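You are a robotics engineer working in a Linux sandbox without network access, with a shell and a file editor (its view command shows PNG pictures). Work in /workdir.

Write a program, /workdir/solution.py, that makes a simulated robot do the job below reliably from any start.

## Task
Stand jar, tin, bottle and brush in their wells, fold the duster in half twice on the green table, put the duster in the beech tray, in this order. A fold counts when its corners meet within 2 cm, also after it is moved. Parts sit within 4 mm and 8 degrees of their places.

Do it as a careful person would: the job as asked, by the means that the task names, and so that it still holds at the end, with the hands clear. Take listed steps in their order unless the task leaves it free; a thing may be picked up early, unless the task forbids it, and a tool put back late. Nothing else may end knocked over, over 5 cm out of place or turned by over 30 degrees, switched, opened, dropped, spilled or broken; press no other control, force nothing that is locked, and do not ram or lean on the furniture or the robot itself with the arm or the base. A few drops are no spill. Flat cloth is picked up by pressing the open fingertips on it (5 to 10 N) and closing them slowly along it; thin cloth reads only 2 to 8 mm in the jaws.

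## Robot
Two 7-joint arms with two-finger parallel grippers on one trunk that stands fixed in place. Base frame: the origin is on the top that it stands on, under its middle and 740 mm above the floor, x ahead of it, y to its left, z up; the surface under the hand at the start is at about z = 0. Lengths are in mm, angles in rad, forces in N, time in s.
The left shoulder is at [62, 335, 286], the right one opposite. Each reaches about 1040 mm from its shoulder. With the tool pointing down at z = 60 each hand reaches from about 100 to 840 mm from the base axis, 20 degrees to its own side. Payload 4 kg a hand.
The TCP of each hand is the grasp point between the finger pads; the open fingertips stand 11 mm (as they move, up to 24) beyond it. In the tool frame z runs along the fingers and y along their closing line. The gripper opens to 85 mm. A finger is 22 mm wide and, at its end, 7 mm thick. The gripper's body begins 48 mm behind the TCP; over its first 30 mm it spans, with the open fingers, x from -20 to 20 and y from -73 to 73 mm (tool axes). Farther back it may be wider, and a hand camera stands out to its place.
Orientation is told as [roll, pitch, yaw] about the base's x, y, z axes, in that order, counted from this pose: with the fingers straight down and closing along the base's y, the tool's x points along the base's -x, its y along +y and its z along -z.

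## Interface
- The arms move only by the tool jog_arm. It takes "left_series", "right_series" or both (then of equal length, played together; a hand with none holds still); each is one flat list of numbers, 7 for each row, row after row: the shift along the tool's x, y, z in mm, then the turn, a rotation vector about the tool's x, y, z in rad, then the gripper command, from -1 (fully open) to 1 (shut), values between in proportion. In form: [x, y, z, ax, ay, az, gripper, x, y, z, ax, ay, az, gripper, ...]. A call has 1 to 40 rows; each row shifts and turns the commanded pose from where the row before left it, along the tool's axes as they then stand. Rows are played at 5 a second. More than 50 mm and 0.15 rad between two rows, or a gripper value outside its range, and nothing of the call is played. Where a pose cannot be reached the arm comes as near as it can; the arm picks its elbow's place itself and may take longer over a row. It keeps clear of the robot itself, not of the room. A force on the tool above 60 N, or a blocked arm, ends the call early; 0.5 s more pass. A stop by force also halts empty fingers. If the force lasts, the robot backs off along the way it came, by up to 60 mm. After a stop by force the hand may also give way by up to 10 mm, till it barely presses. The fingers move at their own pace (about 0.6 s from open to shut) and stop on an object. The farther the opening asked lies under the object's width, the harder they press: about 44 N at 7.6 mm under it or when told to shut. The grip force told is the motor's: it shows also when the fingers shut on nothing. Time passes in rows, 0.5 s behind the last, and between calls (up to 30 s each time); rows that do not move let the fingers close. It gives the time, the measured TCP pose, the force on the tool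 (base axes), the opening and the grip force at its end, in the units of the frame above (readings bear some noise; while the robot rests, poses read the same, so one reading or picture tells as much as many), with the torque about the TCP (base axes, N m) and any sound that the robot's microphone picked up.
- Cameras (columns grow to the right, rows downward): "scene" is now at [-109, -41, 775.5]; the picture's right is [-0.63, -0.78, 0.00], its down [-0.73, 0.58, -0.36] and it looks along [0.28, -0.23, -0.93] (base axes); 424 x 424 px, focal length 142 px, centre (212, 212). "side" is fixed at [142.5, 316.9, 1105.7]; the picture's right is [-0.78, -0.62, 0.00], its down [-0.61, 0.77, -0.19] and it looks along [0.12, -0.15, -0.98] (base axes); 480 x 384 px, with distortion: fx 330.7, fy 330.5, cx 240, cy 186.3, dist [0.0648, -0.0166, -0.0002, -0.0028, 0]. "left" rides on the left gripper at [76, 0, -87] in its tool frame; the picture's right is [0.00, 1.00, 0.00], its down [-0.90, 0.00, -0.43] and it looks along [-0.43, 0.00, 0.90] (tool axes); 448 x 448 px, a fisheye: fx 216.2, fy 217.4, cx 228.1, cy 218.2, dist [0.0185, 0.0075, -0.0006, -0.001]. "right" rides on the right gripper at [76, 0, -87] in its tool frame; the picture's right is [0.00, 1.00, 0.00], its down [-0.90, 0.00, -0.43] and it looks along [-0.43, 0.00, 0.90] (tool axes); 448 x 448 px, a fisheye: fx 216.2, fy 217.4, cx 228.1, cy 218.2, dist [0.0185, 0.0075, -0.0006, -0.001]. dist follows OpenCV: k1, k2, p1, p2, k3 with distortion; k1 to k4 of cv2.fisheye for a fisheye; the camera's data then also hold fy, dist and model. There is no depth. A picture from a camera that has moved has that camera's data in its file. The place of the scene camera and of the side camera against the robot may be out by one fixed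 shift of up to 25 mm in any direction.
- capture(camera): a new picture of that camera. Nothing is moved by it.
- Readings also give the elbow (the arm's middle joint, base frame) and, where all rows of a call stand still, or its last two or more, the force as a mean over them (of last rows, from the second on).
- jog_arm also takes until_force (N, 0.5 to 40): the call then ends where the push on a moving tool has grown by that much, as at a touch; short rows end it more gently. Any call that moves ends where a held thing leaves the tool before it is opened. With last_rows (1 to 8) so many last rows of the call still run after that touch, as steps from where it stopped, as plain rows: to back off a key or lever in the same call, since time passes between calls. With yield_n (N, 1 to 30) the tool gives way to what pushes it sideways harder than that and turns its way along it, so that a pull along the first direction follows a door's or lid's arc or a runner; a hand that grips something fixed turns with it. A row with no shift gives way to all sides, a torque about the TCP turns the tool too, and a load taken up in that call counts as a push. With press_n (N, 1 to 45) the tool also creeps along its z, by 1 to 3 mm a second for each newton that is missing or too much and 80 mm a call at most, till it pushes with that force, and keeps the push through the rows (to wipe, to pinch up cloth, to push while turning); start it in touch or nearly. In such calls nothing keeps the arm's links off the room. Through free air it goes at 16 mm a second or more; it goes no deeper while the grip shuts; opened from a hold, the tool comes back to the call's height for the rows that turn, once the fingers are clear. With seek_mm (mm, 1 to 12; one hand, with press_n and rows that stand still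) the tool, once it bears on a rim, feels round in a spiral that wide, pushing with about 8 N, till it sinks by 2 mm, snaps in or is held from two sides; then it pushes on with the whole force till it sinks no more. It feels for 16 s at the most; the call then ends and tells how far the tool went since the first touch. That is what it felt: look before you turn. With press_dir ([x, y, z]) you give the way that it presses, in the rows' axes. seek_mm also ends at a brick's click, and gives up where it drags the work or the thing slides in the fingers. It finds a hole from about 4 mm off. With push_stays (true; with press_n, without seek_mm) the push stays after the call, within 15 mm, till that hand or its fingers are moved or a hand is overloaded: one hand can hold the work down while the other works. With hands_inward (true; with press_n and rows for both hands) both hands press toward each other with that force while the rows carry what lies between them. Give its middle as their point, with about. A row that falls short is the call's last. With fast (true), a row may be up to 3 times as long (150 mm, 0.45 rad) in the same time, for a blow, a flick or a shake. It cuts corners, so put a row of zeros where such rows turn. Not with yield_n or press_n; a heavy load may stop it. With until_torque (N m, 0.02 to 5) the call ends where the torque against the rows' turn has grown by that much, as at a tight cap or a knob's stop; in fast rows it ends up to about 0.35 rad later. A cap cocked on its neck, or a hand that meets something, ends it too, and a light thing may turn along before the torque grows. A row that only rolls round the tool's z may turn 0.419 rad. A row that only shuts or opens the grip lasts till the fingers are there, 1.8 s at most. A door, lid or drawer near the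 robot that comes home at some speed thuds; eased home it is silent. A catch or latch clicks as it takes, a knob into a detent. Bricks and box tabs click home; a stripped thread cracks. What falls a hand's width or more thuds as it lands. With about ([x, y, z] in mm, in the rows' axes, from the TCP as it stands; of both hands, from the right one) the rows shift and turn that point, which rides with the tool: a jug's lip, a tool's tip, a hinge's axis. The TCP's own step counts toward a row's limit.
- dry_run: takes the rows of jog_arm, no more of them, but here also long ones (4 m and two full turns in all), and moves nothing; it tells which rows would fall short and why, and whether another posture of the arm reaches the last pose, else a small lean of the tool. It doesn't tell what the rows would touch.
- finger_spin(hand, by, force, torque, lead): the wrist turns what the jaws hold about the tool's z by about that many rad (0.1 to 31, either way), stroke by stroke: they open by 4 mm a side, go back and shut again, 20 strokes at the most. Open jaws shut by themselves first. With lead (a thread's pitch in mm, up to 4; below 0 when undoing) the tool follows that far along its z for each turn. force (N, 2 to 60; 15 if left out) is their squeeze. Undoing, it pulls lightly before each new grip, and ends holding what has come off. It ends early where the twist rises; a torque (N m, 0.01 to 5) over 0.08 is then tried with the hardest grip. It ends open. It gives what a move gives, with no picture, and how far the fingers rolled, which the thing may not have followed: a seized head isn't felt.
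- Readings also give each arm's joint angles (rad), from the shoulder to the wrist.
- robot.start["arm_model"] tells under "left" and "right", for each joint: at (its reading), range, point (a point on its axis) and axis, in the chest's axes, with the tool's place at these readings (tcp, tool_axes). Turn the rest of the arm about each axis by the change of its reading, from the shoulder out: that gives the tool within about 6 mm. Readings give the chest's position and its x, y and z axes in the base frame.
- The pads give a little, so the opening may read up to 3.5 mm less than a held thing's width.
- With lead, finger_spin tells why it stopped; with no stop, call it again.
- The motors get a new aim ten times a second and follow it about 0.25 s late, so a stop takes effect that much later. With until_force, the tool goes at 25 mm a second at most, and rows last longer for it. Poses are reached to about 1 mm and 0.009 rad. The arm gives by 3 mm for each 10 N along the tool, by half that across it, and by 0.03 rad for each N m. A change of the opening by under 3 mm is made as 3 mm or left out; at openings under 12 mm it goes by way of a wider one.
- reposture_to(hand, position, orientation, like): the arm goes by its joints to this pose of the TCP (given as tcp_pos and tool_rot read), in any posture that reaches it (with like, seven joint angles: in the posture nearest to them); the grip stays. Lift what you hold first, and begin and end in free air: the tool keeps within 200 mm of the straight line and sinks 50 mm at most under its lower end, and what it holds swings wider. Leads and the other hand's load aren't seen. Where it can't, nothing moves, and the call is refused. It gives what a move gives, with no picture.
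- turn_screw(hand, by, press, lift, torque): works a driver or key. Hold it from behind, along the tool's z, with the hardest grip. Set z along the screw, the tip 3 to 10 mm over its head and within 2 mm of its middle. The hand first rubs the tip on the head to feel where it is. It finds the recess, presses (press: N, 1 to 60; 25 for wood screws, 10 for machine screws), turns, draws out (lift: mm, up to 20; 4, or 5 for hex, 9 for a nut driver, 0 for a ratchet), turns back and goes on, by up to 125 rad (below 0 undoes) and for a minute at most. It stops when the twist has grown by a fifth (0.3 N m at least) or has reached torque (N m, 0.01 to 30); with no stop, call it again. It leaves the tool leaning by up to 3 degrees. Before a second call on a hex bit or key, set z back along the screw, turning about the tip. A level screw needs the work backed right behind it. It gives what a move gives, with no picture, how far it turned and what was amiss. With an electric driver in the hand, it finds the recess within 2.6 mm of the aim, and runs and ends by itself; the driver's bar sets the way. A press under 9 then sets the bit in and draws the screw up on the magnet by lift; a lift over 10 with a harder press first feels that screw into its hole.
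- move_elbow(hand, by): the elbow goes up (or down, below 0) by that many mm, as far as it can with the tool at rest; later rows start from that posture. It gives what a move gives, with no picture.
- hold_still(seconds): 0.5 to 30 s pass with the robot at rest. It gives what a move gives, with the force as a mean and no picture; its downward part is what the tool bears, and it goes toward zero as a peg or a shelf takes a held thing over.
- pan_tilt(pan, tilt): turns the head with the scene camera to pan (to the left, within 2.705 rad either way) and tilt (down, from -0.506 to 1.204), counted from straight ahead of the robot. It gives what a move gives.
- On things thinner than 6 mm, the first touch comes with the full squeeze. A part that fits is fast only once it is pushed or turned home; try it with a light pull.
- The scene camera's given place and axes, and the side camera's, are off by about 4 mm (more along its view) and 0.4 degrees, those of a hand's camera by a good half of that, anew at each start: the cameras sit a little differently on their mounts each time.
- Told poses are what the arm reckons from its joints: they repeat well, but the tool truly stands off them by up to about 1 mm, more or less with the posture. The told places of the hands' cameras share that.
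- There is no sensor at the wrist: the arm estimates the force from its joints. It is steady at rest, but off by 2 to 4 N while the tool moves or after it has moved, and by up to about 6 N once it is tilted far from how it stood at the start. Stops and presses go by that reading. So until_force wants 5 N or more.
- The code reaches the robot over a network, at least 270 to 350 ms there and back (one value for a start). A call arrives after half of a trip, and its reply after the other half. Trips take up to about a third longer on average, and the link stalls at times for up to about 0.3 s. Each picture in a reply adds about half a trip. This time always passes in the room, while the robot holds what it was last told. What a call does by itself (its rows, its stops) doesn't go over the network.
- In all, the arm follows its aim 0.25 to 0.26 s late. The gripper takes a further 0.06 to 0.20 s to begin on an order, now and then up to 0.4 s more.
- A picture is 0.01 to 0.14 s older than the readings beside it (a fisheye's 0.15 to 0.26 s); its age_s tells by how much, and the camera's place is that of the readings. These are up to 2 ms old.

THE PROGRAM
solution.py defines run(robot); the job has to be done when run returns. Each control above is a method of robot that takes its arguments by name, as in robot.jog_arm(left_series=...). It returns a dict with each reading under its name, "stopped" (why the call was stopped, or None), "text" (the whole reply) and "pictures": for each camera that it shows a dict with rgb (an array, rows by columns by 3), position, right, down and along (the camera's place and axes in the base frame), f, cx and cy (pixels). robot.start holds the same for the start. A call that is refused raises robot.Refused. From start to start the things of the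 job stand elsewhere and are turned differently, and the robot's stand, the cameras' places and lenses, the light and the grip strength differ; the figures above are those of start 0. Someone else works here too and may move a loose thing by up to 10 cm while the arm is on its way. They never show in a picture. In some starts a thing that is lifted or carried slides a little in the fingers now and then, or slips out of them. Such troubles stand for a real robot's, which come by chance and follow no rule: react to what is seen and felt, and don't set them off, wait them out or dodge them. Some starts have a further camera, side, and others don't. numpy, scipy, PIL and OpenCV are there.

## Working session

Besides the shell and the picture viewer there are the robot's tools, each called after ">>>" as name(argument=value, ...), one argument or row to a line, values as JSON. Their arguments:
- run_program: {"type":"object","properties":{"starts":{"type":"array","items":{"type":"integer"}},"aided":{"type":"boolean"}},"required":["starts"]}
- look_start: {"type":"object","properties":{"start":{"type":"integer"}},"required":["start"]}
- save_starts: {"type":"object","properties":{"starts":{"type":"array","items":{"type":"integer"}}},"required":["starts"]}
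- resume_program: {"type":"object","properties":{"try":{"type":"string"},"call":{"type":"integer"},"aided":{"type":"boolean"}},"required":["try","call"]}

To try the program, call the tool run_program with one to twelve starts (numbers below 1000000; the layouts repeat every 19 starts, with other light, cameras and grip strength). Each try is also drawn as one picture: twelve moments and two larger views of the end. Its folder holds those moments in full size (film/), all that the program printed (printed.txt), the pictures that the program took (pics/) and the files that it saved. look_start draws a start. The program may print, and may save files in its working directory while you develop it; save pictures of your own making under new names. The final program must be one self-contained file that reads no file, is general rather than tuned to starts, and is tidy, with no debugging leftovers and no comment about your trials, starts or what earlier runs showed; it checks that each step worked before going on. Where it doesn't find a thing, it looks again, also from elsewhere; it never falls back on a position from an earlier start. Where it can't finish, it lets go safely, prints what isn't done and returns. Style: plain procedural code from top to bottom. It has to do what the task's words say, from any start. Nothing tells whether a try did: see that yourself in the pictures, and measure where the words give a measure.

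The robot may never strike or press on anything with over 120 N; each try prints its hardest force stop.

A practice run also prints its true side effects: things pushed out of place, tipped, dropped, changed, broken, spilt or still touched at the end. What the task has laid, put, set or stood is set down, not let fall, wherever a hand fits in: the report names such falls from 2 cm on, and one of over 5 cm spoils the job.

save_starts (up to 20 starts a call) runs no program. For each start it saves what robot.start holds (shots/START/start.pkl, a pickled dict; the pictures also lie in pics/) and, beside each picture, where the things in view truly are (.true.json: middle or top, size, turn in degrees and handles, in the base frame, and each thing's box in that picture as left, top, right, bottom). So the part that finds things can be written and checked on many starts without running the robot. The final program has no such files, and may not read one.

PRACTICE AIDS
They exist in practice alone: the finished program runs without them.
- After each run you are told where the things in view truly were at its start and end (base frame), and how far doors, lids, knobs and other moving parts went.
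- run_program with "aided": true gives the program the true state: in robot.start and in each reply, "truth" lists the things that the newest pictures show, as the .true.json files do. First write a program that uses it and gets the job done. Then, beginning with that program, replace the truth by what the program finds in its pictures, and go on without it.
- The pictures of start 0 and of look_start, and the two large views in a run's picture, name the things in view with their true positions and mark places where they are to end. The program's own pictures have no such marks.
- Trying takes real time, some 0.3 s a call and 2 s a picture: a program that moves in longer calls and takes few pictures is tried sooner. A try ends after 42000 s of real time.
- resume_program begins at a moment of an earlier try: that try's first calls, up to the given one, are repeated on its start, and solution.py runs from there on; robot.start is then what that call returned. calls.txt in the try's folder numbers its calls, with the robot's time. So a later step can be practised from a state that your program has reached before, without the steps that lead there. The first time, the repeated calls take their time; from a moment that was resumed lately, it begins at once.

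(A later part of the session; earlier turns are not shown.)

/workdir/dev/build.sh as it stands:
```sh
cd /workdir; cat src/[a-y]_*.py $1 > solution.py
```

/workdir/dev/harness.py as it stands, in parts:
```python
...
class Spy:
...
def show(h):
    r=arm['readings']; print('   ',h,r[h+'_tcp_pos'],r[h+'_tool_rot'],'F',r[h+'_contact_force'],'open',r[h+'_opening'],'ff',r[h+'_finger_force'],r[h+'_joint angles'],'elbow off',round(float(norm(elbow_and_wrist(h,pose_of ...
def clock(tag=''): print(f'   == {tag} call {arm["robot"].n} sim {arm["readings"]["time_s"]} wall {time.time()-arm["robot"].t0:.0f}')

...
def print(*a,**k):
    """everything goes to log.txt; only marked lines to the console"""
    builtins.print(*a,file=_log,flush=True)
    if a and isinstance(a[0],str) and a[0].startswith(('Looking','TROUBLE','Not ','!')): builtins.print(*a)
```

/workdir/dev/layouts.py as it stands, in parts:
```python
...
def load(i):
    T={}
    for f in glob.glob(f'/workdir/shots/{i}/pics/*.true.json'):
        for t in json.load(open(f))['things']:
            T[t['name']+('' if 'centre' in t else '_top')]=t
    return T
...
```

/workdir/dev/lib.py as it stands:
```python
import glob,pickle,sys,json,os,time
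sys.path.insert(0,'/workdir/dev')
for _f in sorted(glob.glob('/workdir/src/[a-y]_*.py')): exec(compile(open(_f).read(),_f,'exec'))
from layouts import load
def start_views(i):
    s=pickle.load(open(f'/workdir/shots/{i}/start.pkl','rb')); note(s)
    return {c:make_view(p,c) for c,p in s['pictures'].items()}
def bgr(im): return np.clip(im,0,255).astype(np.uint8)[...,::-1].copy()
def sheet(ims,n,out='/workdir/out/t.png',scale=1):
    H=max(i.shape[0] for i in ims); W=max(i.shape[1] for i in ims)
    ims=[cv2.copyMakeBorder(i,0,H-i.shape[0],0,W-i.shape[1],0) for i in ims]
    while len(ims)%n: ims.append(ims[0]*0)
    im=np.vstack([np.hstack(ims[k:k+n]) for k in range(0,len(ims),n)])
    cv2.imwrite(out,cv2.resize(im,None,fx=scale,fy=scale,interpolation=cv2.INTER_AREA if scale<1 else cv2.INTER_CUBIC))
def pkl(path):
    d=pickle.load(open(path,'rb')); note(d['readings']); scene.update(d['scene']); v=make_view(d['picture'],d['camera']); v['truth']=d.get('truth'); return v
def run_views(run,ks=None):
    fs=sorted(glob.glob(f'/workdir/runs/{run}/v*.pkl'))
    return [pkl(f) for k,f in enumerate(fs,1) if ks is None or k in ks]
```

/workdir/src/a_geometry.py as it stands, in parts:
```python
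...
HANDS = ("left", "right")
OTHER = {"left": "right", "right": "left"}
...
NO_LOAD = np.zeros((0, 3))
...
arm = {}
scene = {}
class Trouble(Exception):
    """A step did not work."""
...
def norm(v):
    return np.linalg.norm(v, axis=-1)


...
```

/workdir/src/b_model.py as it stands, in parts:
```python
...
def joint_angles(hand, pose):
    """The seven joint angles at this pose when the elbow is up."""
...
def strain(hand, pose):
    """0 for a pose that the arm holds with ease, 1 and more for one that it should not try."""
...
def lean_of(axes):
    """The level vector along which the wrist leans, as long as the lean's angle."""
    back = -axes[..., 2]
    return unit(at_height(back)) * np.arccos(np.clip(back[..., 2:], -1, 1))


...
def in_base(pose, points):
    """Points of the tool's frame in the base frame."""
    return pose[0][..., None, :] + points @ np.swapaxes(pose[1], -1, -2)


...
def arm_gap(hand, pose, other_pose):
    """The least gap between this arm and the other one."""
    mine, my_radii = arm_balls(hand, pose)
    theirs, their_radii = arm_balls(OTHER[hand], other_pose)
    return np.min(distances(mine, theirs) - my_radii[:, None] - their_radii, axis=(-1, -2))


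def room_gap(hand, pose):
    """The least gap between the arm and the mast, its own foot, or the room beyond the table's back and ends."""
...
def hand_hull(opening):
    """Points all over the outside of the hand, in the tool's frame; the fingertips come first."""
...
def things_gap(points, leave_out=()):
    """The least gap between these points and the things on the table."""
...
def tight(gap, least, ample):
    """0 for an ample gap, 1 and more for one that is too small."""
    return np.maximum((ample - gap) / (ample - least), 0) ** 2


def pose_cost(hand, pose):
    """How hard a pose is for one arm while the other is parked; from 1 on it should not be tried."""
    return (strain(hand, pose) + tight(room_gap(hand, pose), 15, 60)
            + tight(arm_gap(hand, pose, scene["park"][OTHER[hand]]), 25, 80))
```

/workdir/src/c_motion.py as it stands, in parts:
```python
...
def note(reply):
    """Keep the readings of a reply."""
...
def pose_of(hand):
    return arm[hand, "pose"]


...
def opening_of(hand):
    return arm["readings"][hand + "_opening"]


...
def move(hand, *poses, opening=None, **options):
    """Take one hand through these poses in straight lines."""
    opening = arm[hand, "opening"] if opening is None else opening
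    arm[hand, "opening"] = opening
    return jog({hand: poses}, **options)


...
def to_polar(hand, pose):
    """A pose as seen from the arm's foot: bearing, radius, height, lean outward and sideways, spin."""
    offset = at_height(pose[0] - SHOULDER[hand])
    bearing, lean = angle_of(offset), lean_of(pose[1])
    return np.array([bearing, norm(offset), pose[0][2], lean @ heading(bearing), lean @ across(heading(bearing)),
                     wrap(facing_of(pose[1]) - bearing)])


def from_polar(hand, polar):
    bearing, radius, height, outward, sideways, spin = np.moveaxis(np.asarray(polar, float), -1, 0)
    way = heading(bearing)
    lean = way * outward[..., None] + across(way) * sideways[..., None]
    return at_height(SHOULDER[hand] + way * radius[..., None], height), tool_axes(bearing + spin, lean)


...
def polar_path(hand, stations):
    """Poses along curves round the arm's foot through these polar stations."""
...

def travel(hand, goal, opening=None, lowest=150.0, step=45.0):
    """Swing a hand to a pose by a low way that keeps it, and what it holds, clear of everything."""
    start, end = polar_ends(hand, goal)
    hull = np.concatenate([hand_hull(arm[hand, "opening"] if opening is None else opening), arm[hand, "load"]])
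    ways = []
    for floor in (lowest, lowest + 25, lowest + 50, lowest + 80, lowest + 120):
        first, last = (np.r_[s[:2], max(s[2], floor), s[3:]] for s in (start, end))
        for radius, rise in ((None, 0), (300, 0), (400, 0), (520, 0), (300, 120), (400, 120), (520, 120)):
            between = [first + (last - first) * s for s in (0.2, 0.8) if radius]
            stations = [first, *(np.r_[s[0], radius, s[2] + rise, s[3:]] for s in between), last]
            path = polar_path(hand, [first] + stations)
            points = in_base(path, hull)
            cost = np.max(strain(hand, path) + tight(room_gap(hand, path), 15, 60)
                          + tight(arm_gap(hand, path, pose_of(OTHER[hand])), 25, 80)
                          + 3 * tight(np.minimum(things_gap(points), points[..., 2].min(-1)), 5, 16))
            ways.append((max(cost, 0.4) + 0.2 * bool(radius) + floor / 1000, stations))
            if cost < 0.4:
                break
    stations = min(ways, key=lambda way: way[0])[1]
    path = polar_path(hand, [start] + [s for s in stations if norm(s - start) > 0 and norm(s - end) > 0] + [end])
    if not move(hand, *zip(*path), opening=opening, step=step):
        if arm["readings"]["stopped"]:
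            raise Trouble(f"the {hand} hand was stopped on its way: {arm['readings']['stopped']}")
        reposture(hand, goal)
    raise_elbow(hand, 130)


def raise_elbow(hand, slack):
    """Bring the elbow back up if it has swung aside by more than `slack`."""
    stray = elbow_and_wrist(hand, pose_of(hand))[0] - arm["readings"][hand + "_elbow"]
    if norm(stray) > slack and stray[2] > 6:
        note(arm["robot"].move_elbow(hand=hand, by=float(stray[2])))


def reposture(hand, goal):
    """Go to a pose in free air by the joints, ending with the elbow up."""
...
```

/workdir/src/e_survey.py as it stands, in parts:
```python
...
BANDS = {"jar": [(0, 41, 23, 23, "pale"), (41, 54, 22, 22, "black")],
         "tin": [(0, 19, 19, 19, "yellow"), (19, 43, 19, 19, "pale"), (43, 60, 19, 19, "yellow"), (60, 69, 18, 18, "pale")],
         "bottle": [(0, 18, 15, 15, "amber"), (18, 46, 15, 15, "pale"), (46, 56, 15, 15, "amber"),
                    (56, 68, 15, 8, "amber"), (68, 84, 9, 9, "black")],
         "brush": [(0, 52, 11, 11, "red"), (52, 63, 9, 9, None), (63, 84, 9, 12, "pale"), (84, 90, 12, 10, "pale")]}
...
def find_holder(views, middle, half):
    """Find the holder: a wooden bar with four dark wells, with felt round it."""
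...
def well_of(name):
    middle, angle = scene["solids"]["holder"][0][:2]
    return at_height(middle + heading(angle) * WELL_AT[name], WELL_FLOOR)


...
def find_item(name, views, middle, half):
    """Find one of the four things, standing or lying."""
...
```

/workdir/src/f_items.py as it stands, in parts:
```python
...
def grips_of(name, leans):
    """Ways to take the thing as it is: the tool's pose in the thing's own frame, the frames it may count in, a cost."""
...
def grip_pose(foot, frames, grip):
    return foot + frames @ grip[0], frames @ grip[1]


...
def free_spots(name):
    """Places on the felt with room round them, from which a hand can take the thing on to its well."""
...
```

```bash
cd /workdir; for s in 20 24; do echo "=== $s"; cut -c1-260 runs/027_start$s/log.txt; done; ls runs/027_start21
```

```text
=== 20
holder 1.97 [-0.   1.1 -1.4]
holder 1.94 [ 0.6 -5.7 -1.8]
mount right [   3.     0.4   -1.6  326.2 -270.6]
top jar 0.87 0.91 [ 435.7 -103.    27. ] [0. 0. 1.]
plan jar right 0.4 True [0.17 0.1  0.  ]
near jar 0.77 1.52 [-0.1 -0.9  0. ]
held jar 45.6 37.1
over jar 1.57 [ 0.8  0.1 28. ]
down 8.0 [0.7, -0.8, -0.5]
holder 1.86 [-0.2  0.8 -0.6]
well jar 1.39 [ 0.8 -0.8  0. ]
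top tin 0.65 1.31 [ 444.1 -310.6   42.5] [0. 0. 1.]
plan tin right 0.37 True [-0. -0.  0.]
near tin 0.62 1.39 [-0.1 -0.1  0. ]
held tin 37.6 36.9
over tin 1.52 [ 0.7  0.3 28. ]
down 8.9 [-0.5, -0.5, 0.5]
holder 1.78 [ 0.2 -0.4  0.1]
well tin 1.62 [0.3 1.4 0. ]
top bottle 0.73 1.21 [ 576.4 -342.1   15. ] [ 1.   -0.05  0.  ]
plan bottle right 0.23 None [ 0.5  -0.02  0.  ]
near bottle 0.52 1.41 [-1.2  0.1  0. ]
held bottle 29.6 36.5
stood 1.0
top bottle 0.78 1.31 [ 494.6 -460.7   42. ] [0. 0. 1.]
plan bottle right 0.18 True [-0. -0.  0.]
near bottle 0.64 1.35 [-0.6 -0.1  0. ]
held bottle 29.6 36.5
   [70] jog_arm t=186.5 ['stopped in row 4 (right hand): the held thing left the tool; the commanded pose is now the measured one']
Looking again: the right hand was stopped on its way: stopped in row 4 (right hand): the held thing left the tool; the commanded pose is now the measured one.
   [98] move_elbow t=275.5 ['right hand out of reach, approached as far as the arm can: row 1']
top jar 0.78 1.14 [ 319.  -339.3   27. ] [0. 0. 1.]
plan jar right 0.6 True [ 0.05 -0.19  0.  ]
near jar 0.42 1.27 [-3.3  5.2  0. ]
held jar 45.6 36.8
   [105] jog_arm t=293.7 ['right hand out of reach, approached as far as the arm can: row 22 (row 22: joint 6, 7 at its end (1 is at the shoulder); short by 10.0 mm and 0.017 rad)']
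Looking again: the right hand cannot get there: it found no way there; nothing moved.
top jar 0.85 0.73 [ 145.3 -836.7   27. ] [0. 0. 1.]
plan jar right 0.5 True [ 0.05 -0.19  0.  ]
near jar 0.73 1.48 [-1.6  1.3  0. ]
held jar 46.0 37.0
   [144] move_elbow t=409.2 ['right hand out of reach, approached as far as the arm can: row 1']
over jar 1.44 [-0.8  0.7 28. ]
down 25.9 [-0.8, -1.0, -3.7]
   [147] jog_arm t=415.6 ['the right tool went since the first touch: [-0.4, -0.8, -17.5]']
seek 8.2 [0.0, -0.1, -0.9]
   [151] move_elbow t=421.6 ['right hand out of reach, approached as far as the arm can: row 1']
holder 1.79 [ 0.4 -0.6 -0.3]
well jar 1.31 [ 0.6 -1.8  0. ]
top bottle 0.9 1.18 [ 559.6 -470.5   15. ] [ 0.99 -0.14  0.  ]
plan bottle right 0.14 None [ 0.5  -0.07  0.  ]
near bottle 0.38 1.35 [-1.8  0.2  0. ]
held bottle 29.6 36.8
stood 3.5
top bottle 0.81 1.32 [ 521.5 -468.5   42. ] [0. 0. 1.]
plan bottle right 0.16 True [-0. -0.  0.]
near bottle 0.75 1.31 [-0.5 -0.2  0. ]
held bottle 29.6 36.9
over bottle 1.31 [ 0.4 -0.3 28. ]
down 8.2 [0.0, 0.8, 0.0]
holder 1.7 [ 0.7 -0.1 -0. ]
well bottle 1.38 [0.1 0.1 0. ]
top brush 0.77 1.09 [ 504.5 -203.4   53. ] [0. 0. 1.]
plan brush right 0.16 True [-0. -0.  0.]
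near brush 0.68 1.29 [ 1.  -1.2  0. ]
held brush 21.6 37.0
over brush 1.52 [-0.1  2.2 28. ]
down 9.6 [0.3, -0.6, -0.1]
holder 1.51 [-0.3 -0.6  0.3]
well brush 1.21 [0.1 0.6 0. ]
   == end call 193 sim 507.4 wall 536
=== 24
holder 1.76 [-0.  -1.1  2.7]
holder 1.76 [ 1.4 -2.3  2.2]
mount left [  0.3  -1.4   2.4 272.   97. ]
top jar 0.89 0.81 [466.9 270.   27. ] [0. 0. 1.]
plan jar left 0.0 True [-0. -0.  0.]
near jar 0.63 1.43 [-0.5 -1.7  0. ]
held jar 45.5 20.9
over jar 1.53 [ 0.5 -0.3 28. ]
down 8.1 [1.0, -0.6, 4.0]
holder 1.7 [ 0.4 -0.   0.2]
well jar 1.27 [1.  3.4 0. ]
top tin 0.88 1.47 [341.6  58.3  19. ] [-1.    0.06  0.  ]
plan tin left 0.31 None [-0.4   0.03  0.  ]
near tin 0.73 1.16 [-2.4  0.3  0. ]
held tin 37.2 20.6
   [43] move_elbow t=130.9 ['left hand out of reach, approached as far as the arm can: row 1']
stood -0.3
top tin 0.93 1.88 [374.3 -64.9  34.5] [0. 0. 1.]
plan tin left 0.01 True [-0. -0.  0.]
near tin 0.04 0.26 [-4.9 -6.8  0. ]
Looking again: the tin is not where it was.
top tin 0.93 1.95 [319.8 -60.3  34.5] [0. 0. 1.]
plan tin left 0.01 True [-0. -0.  0.]
near tin 0.89 1.5 [-0.2 -0.1  0. ]
held tin 37.5 20.1
   [83] jog_arm t=230.1 ['left hand out of reach, approached as far as the arm can: row 14 (row 14: joint 6, 7 at its end (1 is at the shoulder); short by 8.0 mm and 0.14 rad)']
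Looking again: the left hand cannot get there: it found no way there; nothing moved.
   [85] jog_arm t=233.4 ['left hand out of reach, approached as far as the arm can: row 1 (row 1: joint 6, 7 at its end (1 is at the shoulder); short by 45.0 mm and 0.0 rad)']
top tin 0.95 1.38 [336.8  14.2  19. ] [ 0.93 -0.36  0.  ]
plan tin left 0.09 None [ 0.65 -0.25  0.  ]
near tin 0.2 1.18 [-0.5  0.7  0. ]
held tin 37.5 20.1
stood 0.1
top tin 0.93 1.88 [344.3 -53.1  34.5] [0. 0. 1.]
plan tin left 0.01 True [-0. -0.  0.]
near tin 0.9 1.51 [-0.3 -0.4  0. ]
held tin 38.0 20.5
over tin 1.35 [ 1.7 -1.6 28. ]
down 24.7 [0.2, -1.1, 0.1]
   [133] jog_arm t=371.1 ['the left tool went since the first touch: [10.1, 0.4, -1.0]']
seek 6.6 [-0.3, 6.1, 7.3]
holder 1.64 [ 9.3 -0.4 -0. ]
well tin 1.79 [ 0.5 -0.5  0. ]
top bottle 0.76 1.28 [479.6  37.2  50. ] [0. 0. 1.]
plan bottle left 0.06 True [-0. -0.  0.]
near bottle 0.65 1.34 [-0.8  0.5  0. ]
held bottle 29.5 20.2
over bottle 1.11 [ 0.2  1.4 28. ]
down 8.2 [0.7, -0.9, 2.3]
holder 1.57 [-0.3 -0.5  0.4]
well bottle 1.24 [0.2 1.3 0. ]
top brush 0.75 1.07 [468.4 143.4  53. ] [0. 0. 1.]
plan brush left 0.13 True [-0. -0.  0.]
near brush 0.53 1.25 [ 1.3 -1.2  0. ]
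held brush 22.0 21.2
over brush 1.35 [ 1.2  2.6 28. ]
down 28.5 [0.5, -1.6, 3.9]
   [160] jog_arm t=432.9 ['the left tool went since the first touch: [2.0, 2.4, -20.6]']
seek 7.8 [1.0, -0.6, 1.0]
holder 1.38 [ 0.1 -0.4  0.8]
well brush 1.16 [-0.5  0.6  0. ]
   == end call 164 sim 438.1 wall 494
calls.txt
film
film.png
log.txt
pics
printed.txt
solution.py
v001.pkl
v002.pkl
v003.pkl
v004.pkl
v005.pkl
v006.pkl
v007.pkl
v008.pkl
v009.pkl
v010.pkl
v011.pkl
v012.pkl
v013.pkl
v014.pkl
v015.pkl
v016.pkl
v017.pkl
v018.pkl
v019.pkl
v020.pkl
v021.pkl
v022.pkl
v023.pkl
v024.pkl
v025.pkl
v026.pkl
v027.pkl
v028.pkl
v029.pkl
v030.pkl
v031.pkl
v032.pkl
v033.pkl
v034.pkl
v035.pkl
v036.pkl
v037.pkl
v038.pkl
v039.pkl
v040.pkl
v041.pkl
v042.pkl
v043.pkl
v044.pkl
v045.pkl
v046.pkl
v047.pkl
v048.pkl
v049.pkl
v050.pkl
v051.pkl
v052.pkl
v053.pkl
v054.pkl
v055.pkl
v056.pkl
v057.pkl
v058.pkl
v059.pkl
v060.pkl
v061.pkl
v062.pkl
v063.pkl
v064.pkl
v065.pkl
v066.pkl
v067.pkl
v068.pkl
v069.pkl
v070.pkl
v071.pkl
v072.pkl
v073.pkl
v074.pkl
v075.pkl
v076.pkl
v077.pkl
```

```bash
cd /workdir; cat runs/027_start21/printed.txt | cut -c1-300 | tail -30; echo; sed -n 40,50p runs/027_start21/calls.txt | cut -c1-250; ls runs/027_start21/film
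```

```text
Looking again: the right hand was stopped on its way: stopped in row 8 (right hand): the held thing left the tool; the commanded pose is now the measured one.
Looking again: the right hand was stopped on its way: stopped in row 10 (right hand): the held thing left the tool; the commanded pose is now the measured one.
Looking again: no hand can get at the jar.
Looking again: no hand can get at the jar.
Looking again: no hand can get at the jar.
Looking again: no hand can get at the jar.
Looking again: no hand can get at the jar.
Looking again: no hand can get at the jar.
Looking again: no hand can get at the jar.
TROUBLE not all four things could be stood in their wells

40 123.0 s capture
41 125.2 s jog_arm
42 125.6 s capture
43 129.0 s jog_arm
44 130.8 s jog_arm
45 133.0 s jog_arm
46 137.1 s jog_arm
47 138.6 s jog_arm
48 140.1 s jog_arm
49 147.0 s jog_arm
50 152.0 s jog_arm
00_0s.png
01_28s.png
02_79s.png
03_98s.png
04_123s.png
05_156s.png
06_218s.png
07_273s.png
08_342s.png
09_413s.png
10_522s.png
11_636s.png
```

View /workdir/runs/027_start21/film.png

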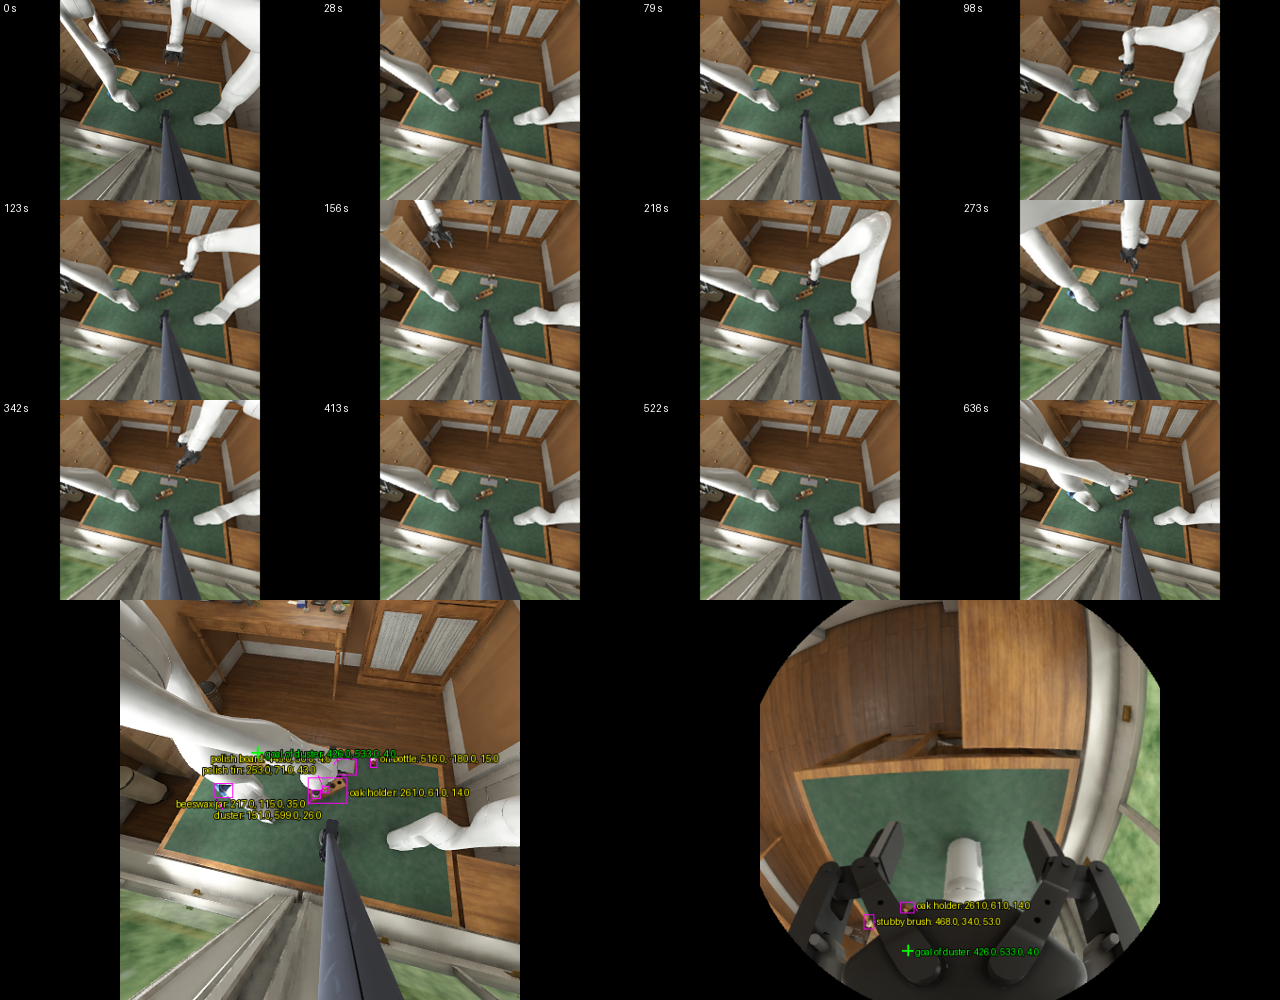

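```bash
cd /workdir; cat > /tmp/t1.py <<'E'
exec(open('/workdir/dev/lib.py').read())
vs=run_views('027_start21',range(71,78))
print({k:v for k,v in scene.items() if k in BANDS}, scene['solids'])
for v in vs: print(v['camera'],v['position'].round())
middle=scene['table'][0]
find_holder(vs[:-2],middle,750); print(scene['solids']['holder'])
for n in BANDS: scene.pop(n,None)
for n in ("tin","brush","jar","bottle"):
    s=find_item(n,vs,middle,750); print(n,s,scene[n],well_of(n))
sheet([bgr(v['rgb']) for v in vs],4,scale=0.8)
E
python /tmp/t1.py
```

```text
{'tin': (array([252.,  76.,   8.]), array([0., 0., 1.])), 'brush': (array([472.,  36.,   8.]), array([0., 0., 1.])), 'jar': (array([245.5      ,  76.6173141,  23.       ]), array([-0.5      ,  0.8660254,  0.       ])), 'bottle': (array([ 478.63807437, -172.70677654,   15.        ]), array([ 0.98480775, -0.17364818,  0.        ]))} {'holder': ((array([263.,  62.,   0.]), 5.375614096142535, 205.0, 68.0), 28.0), 'board': ((array([446.,  32.,   0.]), 1.5707963267948966, 210.0, 100.0), 8.0), 'tray': ((array([413., 542.,   0.]), 1.4660765716752369, 205.0, 205.0), 26.0), 'duster': ((array([148.71151733, 604.05773926,   0.        ]), 0.9097531389181532, 172.34193420410156, 99.1075668334961), 80.0), 'brush': ((array([472.,  36.,  53.]), np.float64(0.0), 22, 22), np.float64(98.0)), 'jar': ((array([232., 100.,  23.]), np.float64(2.0943951023931953), 54, 46), np.float64(46.0)), 'tin': ((array([252. ,  76. ,  42.5]), np.float64(0.0), 38, 38), np.float64(77.0)), 'bottle': ((array([ 520., -180.,   15.]), np.float64(-0.174532925199433), 84, 30), np.float64(30.0))}
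left [328.  -9. 498.]
left [483. 417. 498.]
left [176. 746. 500.]
right [329.   9. 502.]
right [ 485. -418.  503.]
left [ 341. -102.  302.]
left [281.  55. 303.]
((array([263.,  62.,   0.]), 5.375614096142535, 205.0, 68.0), 28.0)
tin 0.7412686159117702 (array([252.,  76.,   8.]), array([0., 0., 1.])) [253.94977631  73.58375808   8.        ]
brush 0.8025441315731684 (array([472.,  36.,   8.]), array([0., 0., 1.])) [310.5290659    1.16556982   8.        ]
jar 0.5893375139515005 (array([245.5      ,  76.6173141,  23.       ]), array([-0.5      ,  0.8660254,  0.       ])) [219.96526287 117.08195168   8.        ]
bottle 0.5669037226559241 (array([ 478.63807437, -172.70677654,   15.        ]), array([ 0.98480775, -0.17364818,  0.        ])) [283.80935787  35.36523653   8.        ]
```

View /workdir/out/t.png

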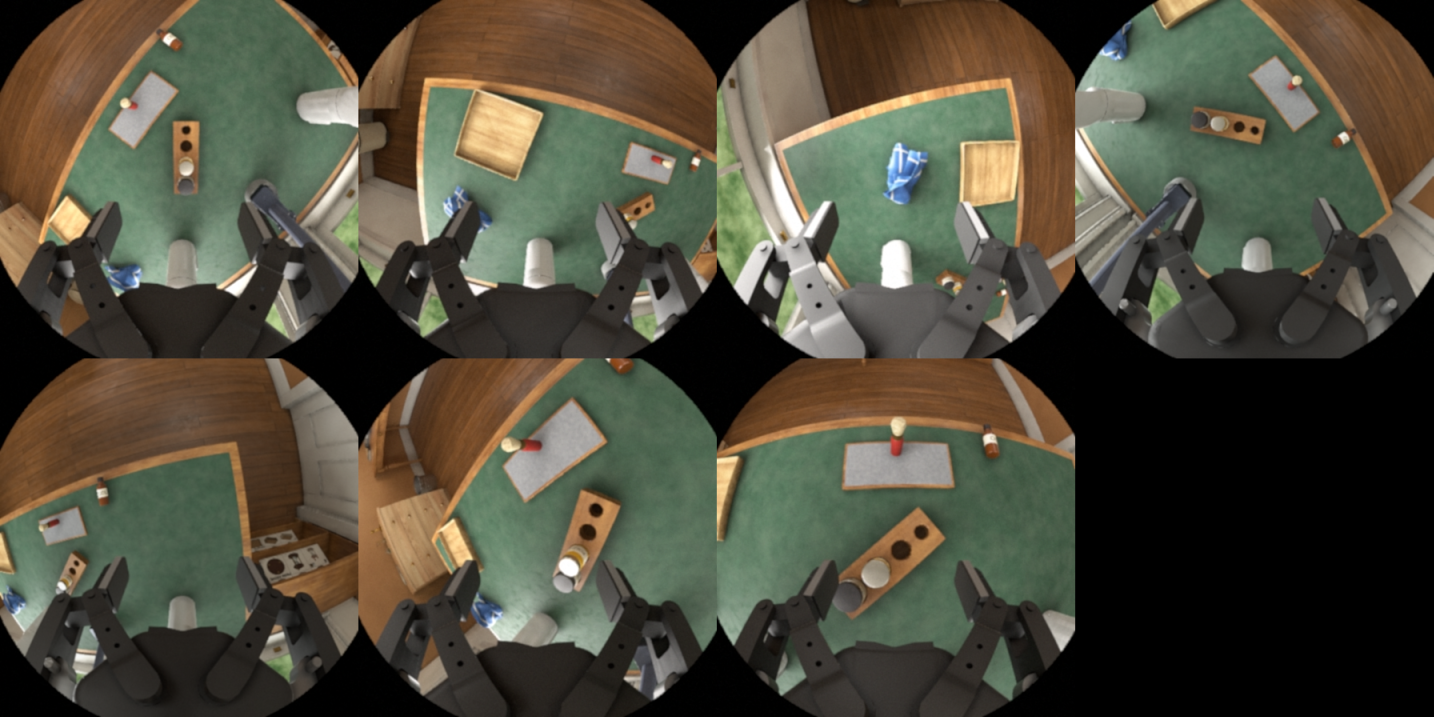

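```bash
cd /workdir; cat > /tmp/t2.py <<'E'
exec(open('/workdir/dev/lib.py').read())
import glob
n=len(glob.glob('runs/027_start36/v*.pkl'))
vs=run_views('027_start36',range(n-6,n+1))
for h in HANDS: arm[h,'opening'],arm[h,'load']=85.0,NO_LOAD
print({k:v for k,v in scene.items() if k in BANDS}); print(scene['solids'])
name='jar'
fs=free_spots(name); print([(s.round(),round(c,2)) for s,c in fs[:4]])
for hand in HANDS:
  for grip,frames,extra in grips_of(name,np.arange(-0.4,1.11,0.3)):
    takes=grip_pose(scene[name][0],frames,grip)
    pts=in_base(takes,hand_hull(68))
    print(hand,lean_of(takes[1][0]).round(2),takes[0][0].round(),round(extra,2),strain(hand,takes).round(2),pose_cost(hand,takes).round(2),things_gap(pts,(name,'board','holder')).round(),things_gap(pts,set(scene['solids'])-{'board','holder'}).round(),pts[...,16:,2].min(-1).round())
sheet([bgr(v['rgb']) for v in vs],4,scale=0.8)
E
python /tmp/t2.py | awk 'NR<4 || NR%3==1'; python - <<'E'
import pickle
s=pickle.load(open('/workdir/shots/0/start.pkl','rb'))
print([j['range'] for j in s['arm_model']['left']['joints']] if 'joints' in s['arm_model']['left'] else s['arm_model']['left'])
E
```

```text
{'tin': (array([476., 134.,   8.]), array([0., 0., 1.])), 'brush': (array([360., 178.,   0.]), array([0., 0., 1.])), 'jar': (array([306.76545613, 307.37170076,  23.        ]), array([ 0.34202014, -0.93969262,  0.        ])), 'bottle': (array([412.,  94.,   8.]), array([0., 0., 1.]))}
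{'holder': ((array([275., 170.,   0.]), 1.7453292519943295, 205.0, 68.0), 28.0), 'board': ((array([446., 176.,   0.]), 1.4660765716752369, 210.0, 100.0), 8.0), 'tray': ((array([401., 764.,   0.]), 1.5009831567151235, 205.0, 205.0), 26.0), 'duster': ((array([150.4230957 , 757.38464355,   0.        ]), 1.304544266811189, 202.16188049316406, 124.98077392578125), 80.0), 'tin': ((array([476. , 134. ,  42.5]), np.float64(0.0), 38, 38), np.float64(77.0)), 'brush': ((array([360., 178.,  45.]), np.float64(0.0), 22, 22), np.float64(90.0)), 'bottle': ((array([412.,  94.,  50.]), np.float64(0.0), 30, 30), np.float64(92.0)), 'jar': ((array([316., 282.,  23.]), np.float64(-1.2217304763960304), 54, 46), np.float64(46.0))}
[(array([387., 387.,   0.]), np.float64(0.08)), (array([347., 427.,   0.]), np.float64(0.09)), (array([347., 387.,   0.]), np.float64(0.09)), (array([387., 427.,   0.]), np.float64(0.1))]
left [-0.14  0.38  0.  ] [312. 293.  26.] 0.22 [2.63] [2.63] [85.] [-11.] [37.]
left [-0.03  0.09  0.  ] [314. 288.  25.] 0.13 [1.41] [1.41] [43.] [-13.] [42.]
left [ 0.07 -0.19  0.  ] [316. 282.  26.] 0.04 [0.04] [0.04] [10.] [-13.] [41.]
left [ 0.17 -0.47  0.  ] [318. 276.  27.] 0.04 [0.] [0.] [-2.] [-13.] [35.]
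left [ 0.27 -0.75  0.  ] [320. 272.  25.] 0.14 [0.] [0.] [-5.] [-13.] [22.]
left [ 0.38 -1.03  0.  ] [321. 268.  22.] 0.23 [0.] [0.] [-8.] [-12.] [-22.]
left [-0.14  0.38  0.  ] [312. 293.  26.] 0.22 [2.63] [2.63] [97.] [-11.] [37.]
left [-0.03  0.09  0.  ] [314. 288.  25.] 0.13 [1.41] [1.41] [61.] [-13.] [42.]
left [ 0.07 -0.19  0.  ] [316. 282.  26.] 0.04 [0.04] [0.04] [28.] [-13.] [41.]
left [ 0.17 -0.47  0.  ] [318. 276.  27.] 0.04 [0.26] [0.26] [4.] [-13.] [35.]
left [ 0.27 -0.75  0.  ] [320. 272.  25.] 0.14 [0.51] [0.51] [-4.] [-13.] [26.]
left [ 0.38 -1.03  0.  ] [321. 268.  22.] 0.23 [0.68] [0.68] [-8.] [-12.] [10.]
right [-0.14  0.38  0.  ] [312. 293.  26.] 0.22 [3.44] [3.44] [85.] [-11.] [37.]
right [-0.03  0.09  0.  ] [314. 288.  25.] 0.13 [0.19] [0.19] [43.] [-13.] [42.]
right [ 0.07 -0.19  0.  ] [316. 282.  26.] 0.04 [0.05] [0.05] [10.] [-13.] [41.]
right [ 0.17 -0.47  0.  ] [318. 276.  27.] 0.04 [0.] [0.] [-2.] [-13.] [35.]
right [ 0.27 -0.75  0.  ] [320. 272.  25.] 0.14 [0.] [0.] [-5.] [-13.] [22.]
right [ 0.38 -1.03  0.  ] [321. 268.  22.] 0.23 [0.] [0.] [-8.] [-12.] [-22.]
right [-0.14  0.38  0.  ] [312. 293.  26.] 0.22 [3.44] [3.44] [97.] [-11.] [37.]
right [-0.03  0.09  0.  ] [314. 288.  25.] 0.13 [0.19] [0.19] [61.] [-13.] [42.]
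right [ 0.07 -0.19  0.  ] [316. 282.  26.] 0.04 [0.] [0.] [28.] [-13.] [41.]
right [ 0.17 -0.47  0.  ] [318. 276.  27.] 0.04 [0.] [0.] [4.] [-13.] [35.]
right [ 0.27 -0.75  0.  ] [320. 272.  25.] 0.14 [0.] [0.] [-4.] [-13.] [26.]
right [ 0.38 -1.03  0.  ] [321. 268.  22.] 0.23 [0.] [0.] [-8.] [-12.] [10.]
{'at': [0.46635, 0.45693, 1.00391, 1.67325, -0.40492, 1.23691, -2.51502], 'range': [[-3.05433, 3.05433], [-2.19911, 2.19911], [-3.05433, 3.05433], [0.03491, 2.53073], [-3.05433, 3.05433], [-2.04204, 2.04204], [-3.05433, 3.05433]], 'point': [[60.0, 330.0, -128.3], [62.4, 334.8, 0.0], [148.2, 298.8, 188.8], [233.9, 251.8, 375.3], [396.1, 362.1, 304.6], [477.3, 420.6, 270.0], [477.5, 420.5, 102.5]], 'axis': [[0.0, 0.0, -1.0], [0.4497, 0.8932, 0.0], [0.394, -0.1984, 0.8974], [-0.4346, 0.8201, 0.3721], [0.7653, 0.5541, -0.3274], [-0.5865, 0.8099, -0.0002], [0.0004, 0.0001, -1.0]], 'slides': [False, False, False, False, False, False, False], 'tcp': [477.5, 420.5, -39.5], 'tool_axes': [[-1.0, -0.0002, -0.0004], [-0.0002, 1.0, 0.0001], [0.0004, 0.0001, -1.0]]}
```

View /workdir/out/t.png

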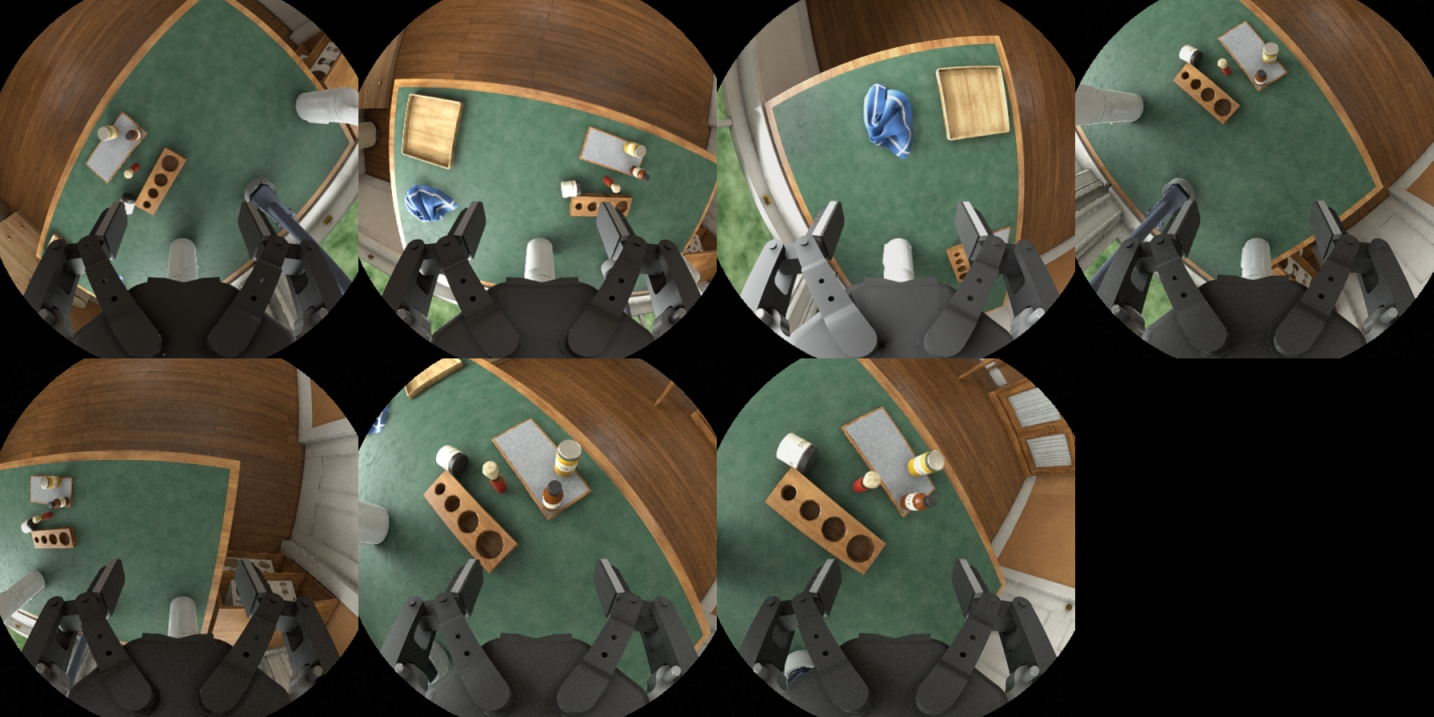

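```bash
cd /workdir; cat > /tmp/t3.py <<'E'
exec(open('/workdir/dev/lib.py').read())
for run in ('027_start24','027_start20'):
  print(run)
  for f in sorted(glob.glob(f'runs/{run}/v*.pkl')):
    d=pickle.load(open(f,'rb')); r=d['readings']; h=d['camera']; note(r)
    if 200<r['time_s']<300: print(f[-8:],r['time_s'],h,r[h+'_tcp_pos'],r[h+'_joint angles'],joint_angles(h,pose_of(h)).round(2))
E
python /tmp/t3.py
```

```text
027_start24
v026.pkl 217.4 left [277.0, 2.1, 194.3] [1.419, 0.351, 0.572, 1.873, 2.915, -0.977, -2.904] [ 0.99  0.33  0.    1.86  0.    0.95 -0.  ]
v027.pkl 220.0 left [320.2, -59.9, 107.9] [1.464, 0.709, 0.771, 1.73, 2.55, -0.96, -2.55] [ 0.98  0.61  0.    1.71 -0.01  0.83  0.07]
v028.pkl 246.3 left [290.1, 40.8, 399.9] [2.447, 0.133, 1.77, 1.583, 2.972, -1.436, -2.92] [ 0.89  0.02  0.    1.56 -0.01  1.41  0.  ]
v029.pkl 251.7 left [423.9, 403.5, 401.8] [1.316, 0.138, 1.74, 1.573, 2.971, -1.443, -2.913] [-0.2   0.02  0.    1.54 -0.    1.42  0.  ]
v030.pkl 257.1 left [158.2, 686.2, 401.3] [0.25, 0.141, 1.78, 1.58, 2.969, -1.442, -2.911] [-1.3   0.02  0.    1.55 -0.    1.42  0.  ]
v031.pkl 265.3 right [288.7, -39.9, 399.9] [1.176, 0.012, 0.283, 1.56, -0.003, 1.417, 0.009] [ 0.91  0.02  0.    1.55  0.    1.42 -0.  ]
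v032.pkl 268.3 right [430.8, -332.1, 399.5] [0.648, 0.016, 0.679, 1.56, -0.017, 1.426, 0.026] [-0.01  0.03  0.    1.54 -0.    1.43  0.  ]
v033.pkl 279.8 right [363.9, -35.5, 195.1] [0.759, 0.148, 0.058, 2.307, -0.581, 0.169, 1.349] [ 0.71  0.15  0.    2.31 -0.52  0.16  1.28]
v034.pkl 283.2 right [294.0, 75.3, 221.0] [1.997, 0.564, 0.909, 1.758, 0.129, 0.897, -0.08] [ 1.4   0.45  0.    1.74  0.64  1.06 -0.56]
027_start20
v023.pkl 207.6 left [290.6, 40.0, 400.3] [-0.038, 0.089, -1.014, 1.522, 0.086, 1.424, -0.077] [ 0.9   0.02  0.    1.55  0.    1.42 -0.  ]
v024.pkl 210.8 left [429.7, 349.1, 399.8] [-0.538, 0.042, -0.503, 1.536, 0.021, 1.421, -0.014] [-0.05  0.02  0.    1.55 -0.    1.42  0.  ]
v025.pkl 221.4 right [290.5, -40.7, 401.7] [-0.26, 0.154, -1.325, 1.52, -2.971, -1.433, 2.979] [ 0.9   0.02  0.    1.55 -0.    1.42  0.  ]
v026.pkl 227.4 right [423.1, -402.6, 400.9] [-1.311, 0.134, -1.255, 1.522, -2.993, -1.429, 3.002] [-0.2   0.02  0.    1.55 -0.    1.42  0.  ]
v027.pkl 233.2 right [158.8, -685.9, 399.8] [-2.461, 0.152, -1.328, 1.527, -2.969, -1.429, 2.974] [-1.3   0.02  0.    1.55  0.    1.42 -0.  ]
v028.pkl 251.9 left [356.0, -206.7, 231.4] [0.991, 0.815, -0.71, 1.208, 1.063, 1.436, -0.195] [1.33 0.71 0.   1.23 0.59 1.19 0.04]
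v029.pkl 254.9 left [371.6, -118.4, 189.2] [0.417, 0.513, -0.756, 1.941, 1.04, 0.421, -0.934] [ 0.96  0.39  0.    1.96 -0.03  0.24  0.03]
v030.pkl 275.5 right [257.4, -361.9, 184.2] [-1.48, 0.342, -1.6, 2.295, -2.751, -0.993, 3.035] [-0.15 -0.   -0.    2.32  0.01  0.92  0.41]
v031.pkl 282.3 right [321.3, -351.6, 92.6] [-0.782, 0.456, -0.641, 2.304, -2.985, -0.557, 1.874] [-0.29  0.37  0.    2.32 -0.32  0.58 -0.75]
```

```bash
cd /workdir; python - <<'E'
import re
def sub(f,a,b):
    s=open(f).read(); assert s.count(a)==1,(f,a,s.count(a)); open(f,'w').write(s.replace(a,b))
sub('src/c_motion.py','''def travel(hand, goal, opening=None, lowest=150.0, step=45.0):
    """Swing a hand to a pose by a low way that keeps it, and what it holds, clear of everything."""
    start, end''','''def way_to(hand, goal, opening, lowest):
    """Poses along a low way to the goal that keeps the hand, and what it holds, clear of everything."""
    start, end''')
sub('src/c_motion.py','''    path = polar_path(hand, [start] + [s for s in stations if norm(s - start) > 0 and norm(s - end) > 0] + [end])
    if not move(hand, *zip(*path), opening=opening, step=step):
        if arm["readings"]["stopped"]:
            raise Trouble(f"the {hand} hand was stopped on its way: {arm['readings']['stopped']}")
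        reposture(hand, goal)
    raise_elbow(hand, 130)
''','''    return zip(*polar_path(hand, [start] + [s for s in stations if norm(s - start) > 0 and norm(s - end) > 0] + [end]))


def travel(hand, goal, opening=None, lowest=150.0, step=45.0):
    """Swing a hand to a pose. If a joint is at its end, sort the joints out and go on."""
    for attempt in range(3):
        if attempt or wrist_is_flipped(hand):
            sort_joints(hand)
        if move(hand, *way_to(hand, goal, opening, lowest), opening=opening, step=step):
            raise_elbow(hand, 130)
            return
        if arm["readings"]["stopped"]:
            raise Trouble(f"the {hand} hand was stopped on its way: {arm['readings']['stopped']}")
    raise Trouble(f"the {hand} hand cannot get there")


def wrist_is_flipped(hand):
    twist, bend = arm["readings"][hand + "_joint angles"][4:6]
    return abs(twist) > 2.1 and bend < -0.3


def sort_joints(hand):
    """Bring the arm back to its usual posture, at a high pose with the wrist nearly straight, where that takes little room."""
    present = to_polar(hand, pose_of(hand))
    polars = np.array([[present[0] + swing, radius, 300, -lean, 0, np.clip(present[5], -1, 1)]
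                       for swing in (0, -0.4, 0.4, -0.8, 0.8) for radius in range(380, 601, 20) for lean in np.arange(0.3, 1.2, 0.05)])
    poses = from_polar(hand, polars)
    costs = (strain(hand, poses) + tight(room_gap(hand, poses), 60, 150) + 4 * np.abs(joint_angles(hand, poses)[:, 5] - 0.25)
             + tight(arm_gap(hand, poses, pose_of(OTHER[hand])), 60, 150) + 0.2 * np.abs(polars[:, 0] - present[0]))
    pose = from_polar(hand, polars[np.argmin(costs)])
    move(hand, *way_to(hand, pose, None, 250.0))
    print("sort", hand, arm["readings"][hand + "_joint angles"])  # DEBUG
    reposture(hand, pose)
    print("sorted", hand, arm["readings"][hand + "_joint angles"])  # DEBUG
''')
E
cat >> dev/harness.py <<'E'
def resume(robot,run,k):
    """take up the scene of an earlier run's k-th picture"""
    spy=Spy(robot); arm['robot']=spy; note(robot.start)
    scene.update(pickle.load(open(f'/workdir/runs/{run}/v{k:03d}.pkl','rb'))['scene'])
    for h in HANDS: arm[h,'opening'],arm[h,'load']=opening_of(h),NO_LOAD
    return spy
E
sed -n 84,92p runs/027_start24/calls.txt
cat > dev/x4.py <<'E'
def run(robot):
    resume(robot,'027_start24',28); show('left')
    travel('left',scene['park']['left']); show('left'); clock()
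    for l in open('log.txt'): builtins.print(l.rstrip()[:260])
E
sh dev/build.sh "dev/harness.py dev/x4.py"
```

```text
84 232.3 s jog_arm
85 233.4 s jog_arm
86 237.9 s jog_arm
87 239.4 s jog_arm
88 240.9 s jog_arm
89 243.9 s jog_arm
90 246.3 s move_elbow
91 246.7 s capture
92 249.7 s jog_arm
```

>>> resume_program(
  try="027_start24",
  call=90,
)

```text
start 24: the program ran to its end; ended at 265 s after 3 calls; force stops 0; side effects: none; picture: runs/028_start24/film.png
truly, at the start (base frame, mm): oak holder middle [272.0, 97.0, 14.0], turned 70.0 degrees; beeswax jar middle [467.0, 270.0, 27.0], turned 82.0 degrees; polish tin middle [341.0, 59.0, 19.0], turned 87.0 degrees; oil bottle middle [479.0, 38.0, 50.0], turned 8.0 degrees; stubby brush middle [469.0, 143.0, 53.0], turned 90.0 degrees; duster middle [218.0, 718.0, 23.0], its own corners [[170.0, 733.0, 5.0], [242.0, 806.0, 3.0], [288.0, 788.0, 1.0], [250.0, 594.0, 14.0]], 23% lying open; green table top [165.0, 210.0, 0.0], turned 90.0 degrees; beech tray top [390.0, 714.0, 4.0], turned 89.0 degrees; polish board middle [441.0, 125.0, 4.0], turned 90.0 degrees; beech tray middle [390.0, 714.0, 13.0], turned 89.0 degrees
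truly, at the end (base frame, mm): oak holder middle [272.0, 97.0, 14.0], turned 70.0 degrees; beeswax jar middle [247.0, 32.0, 35.0], turned 138.0 degrees; polish tin middle [337.0, 18.0, 19.0], turned -111.0 degrees; oil bottle middle [479.0, 38.0, 50.0], turned 8.0 degrees; stubby brush middle [469.0, 143.0, 53.0], turned 90.0 degrees; duster middle [218.0, 718.0, 23.0], its own corners [[170.0, 733.0, 5.0], [242.0, 806.0, 3.0], [288.0, 788.0, 1.0], [250.0, 594.0, 14.0]], 23% lying open; green table top [165.0, 210.0, 0.0], turned 90.0 degrees; beech tray top [390.0, 714.0, 4.0], turned 89.0 degrees
    left [290.5, 41.5, 400.0] [0.005, 0.148, 2.241] F [1.1, 1.0, 1.1] open 84.8 ff 0.1 [2.318, 0.257, 1.808, 1.578, 2.833, -1.489, -2.756] elbow off 113
sort left [1.878, 0.405, 1.319, 1.972, 1.977, -0.539, -2.093]
sorted left [0.874, 0.206, -0.023, 1.941, 0.017, 0.244, -0.007]
    left [50.2, 629.9, 330.3] [-0.002, 0.0, -1.536] F [1.6, 0.1, 1.6] open 84.8 ff 0.0 [-0.421, -0.101, 1.103, 1.827, 0.093, 1.36, -0.103] elbow off 37
   ==  call 3 sim 264.7 wall 13
```

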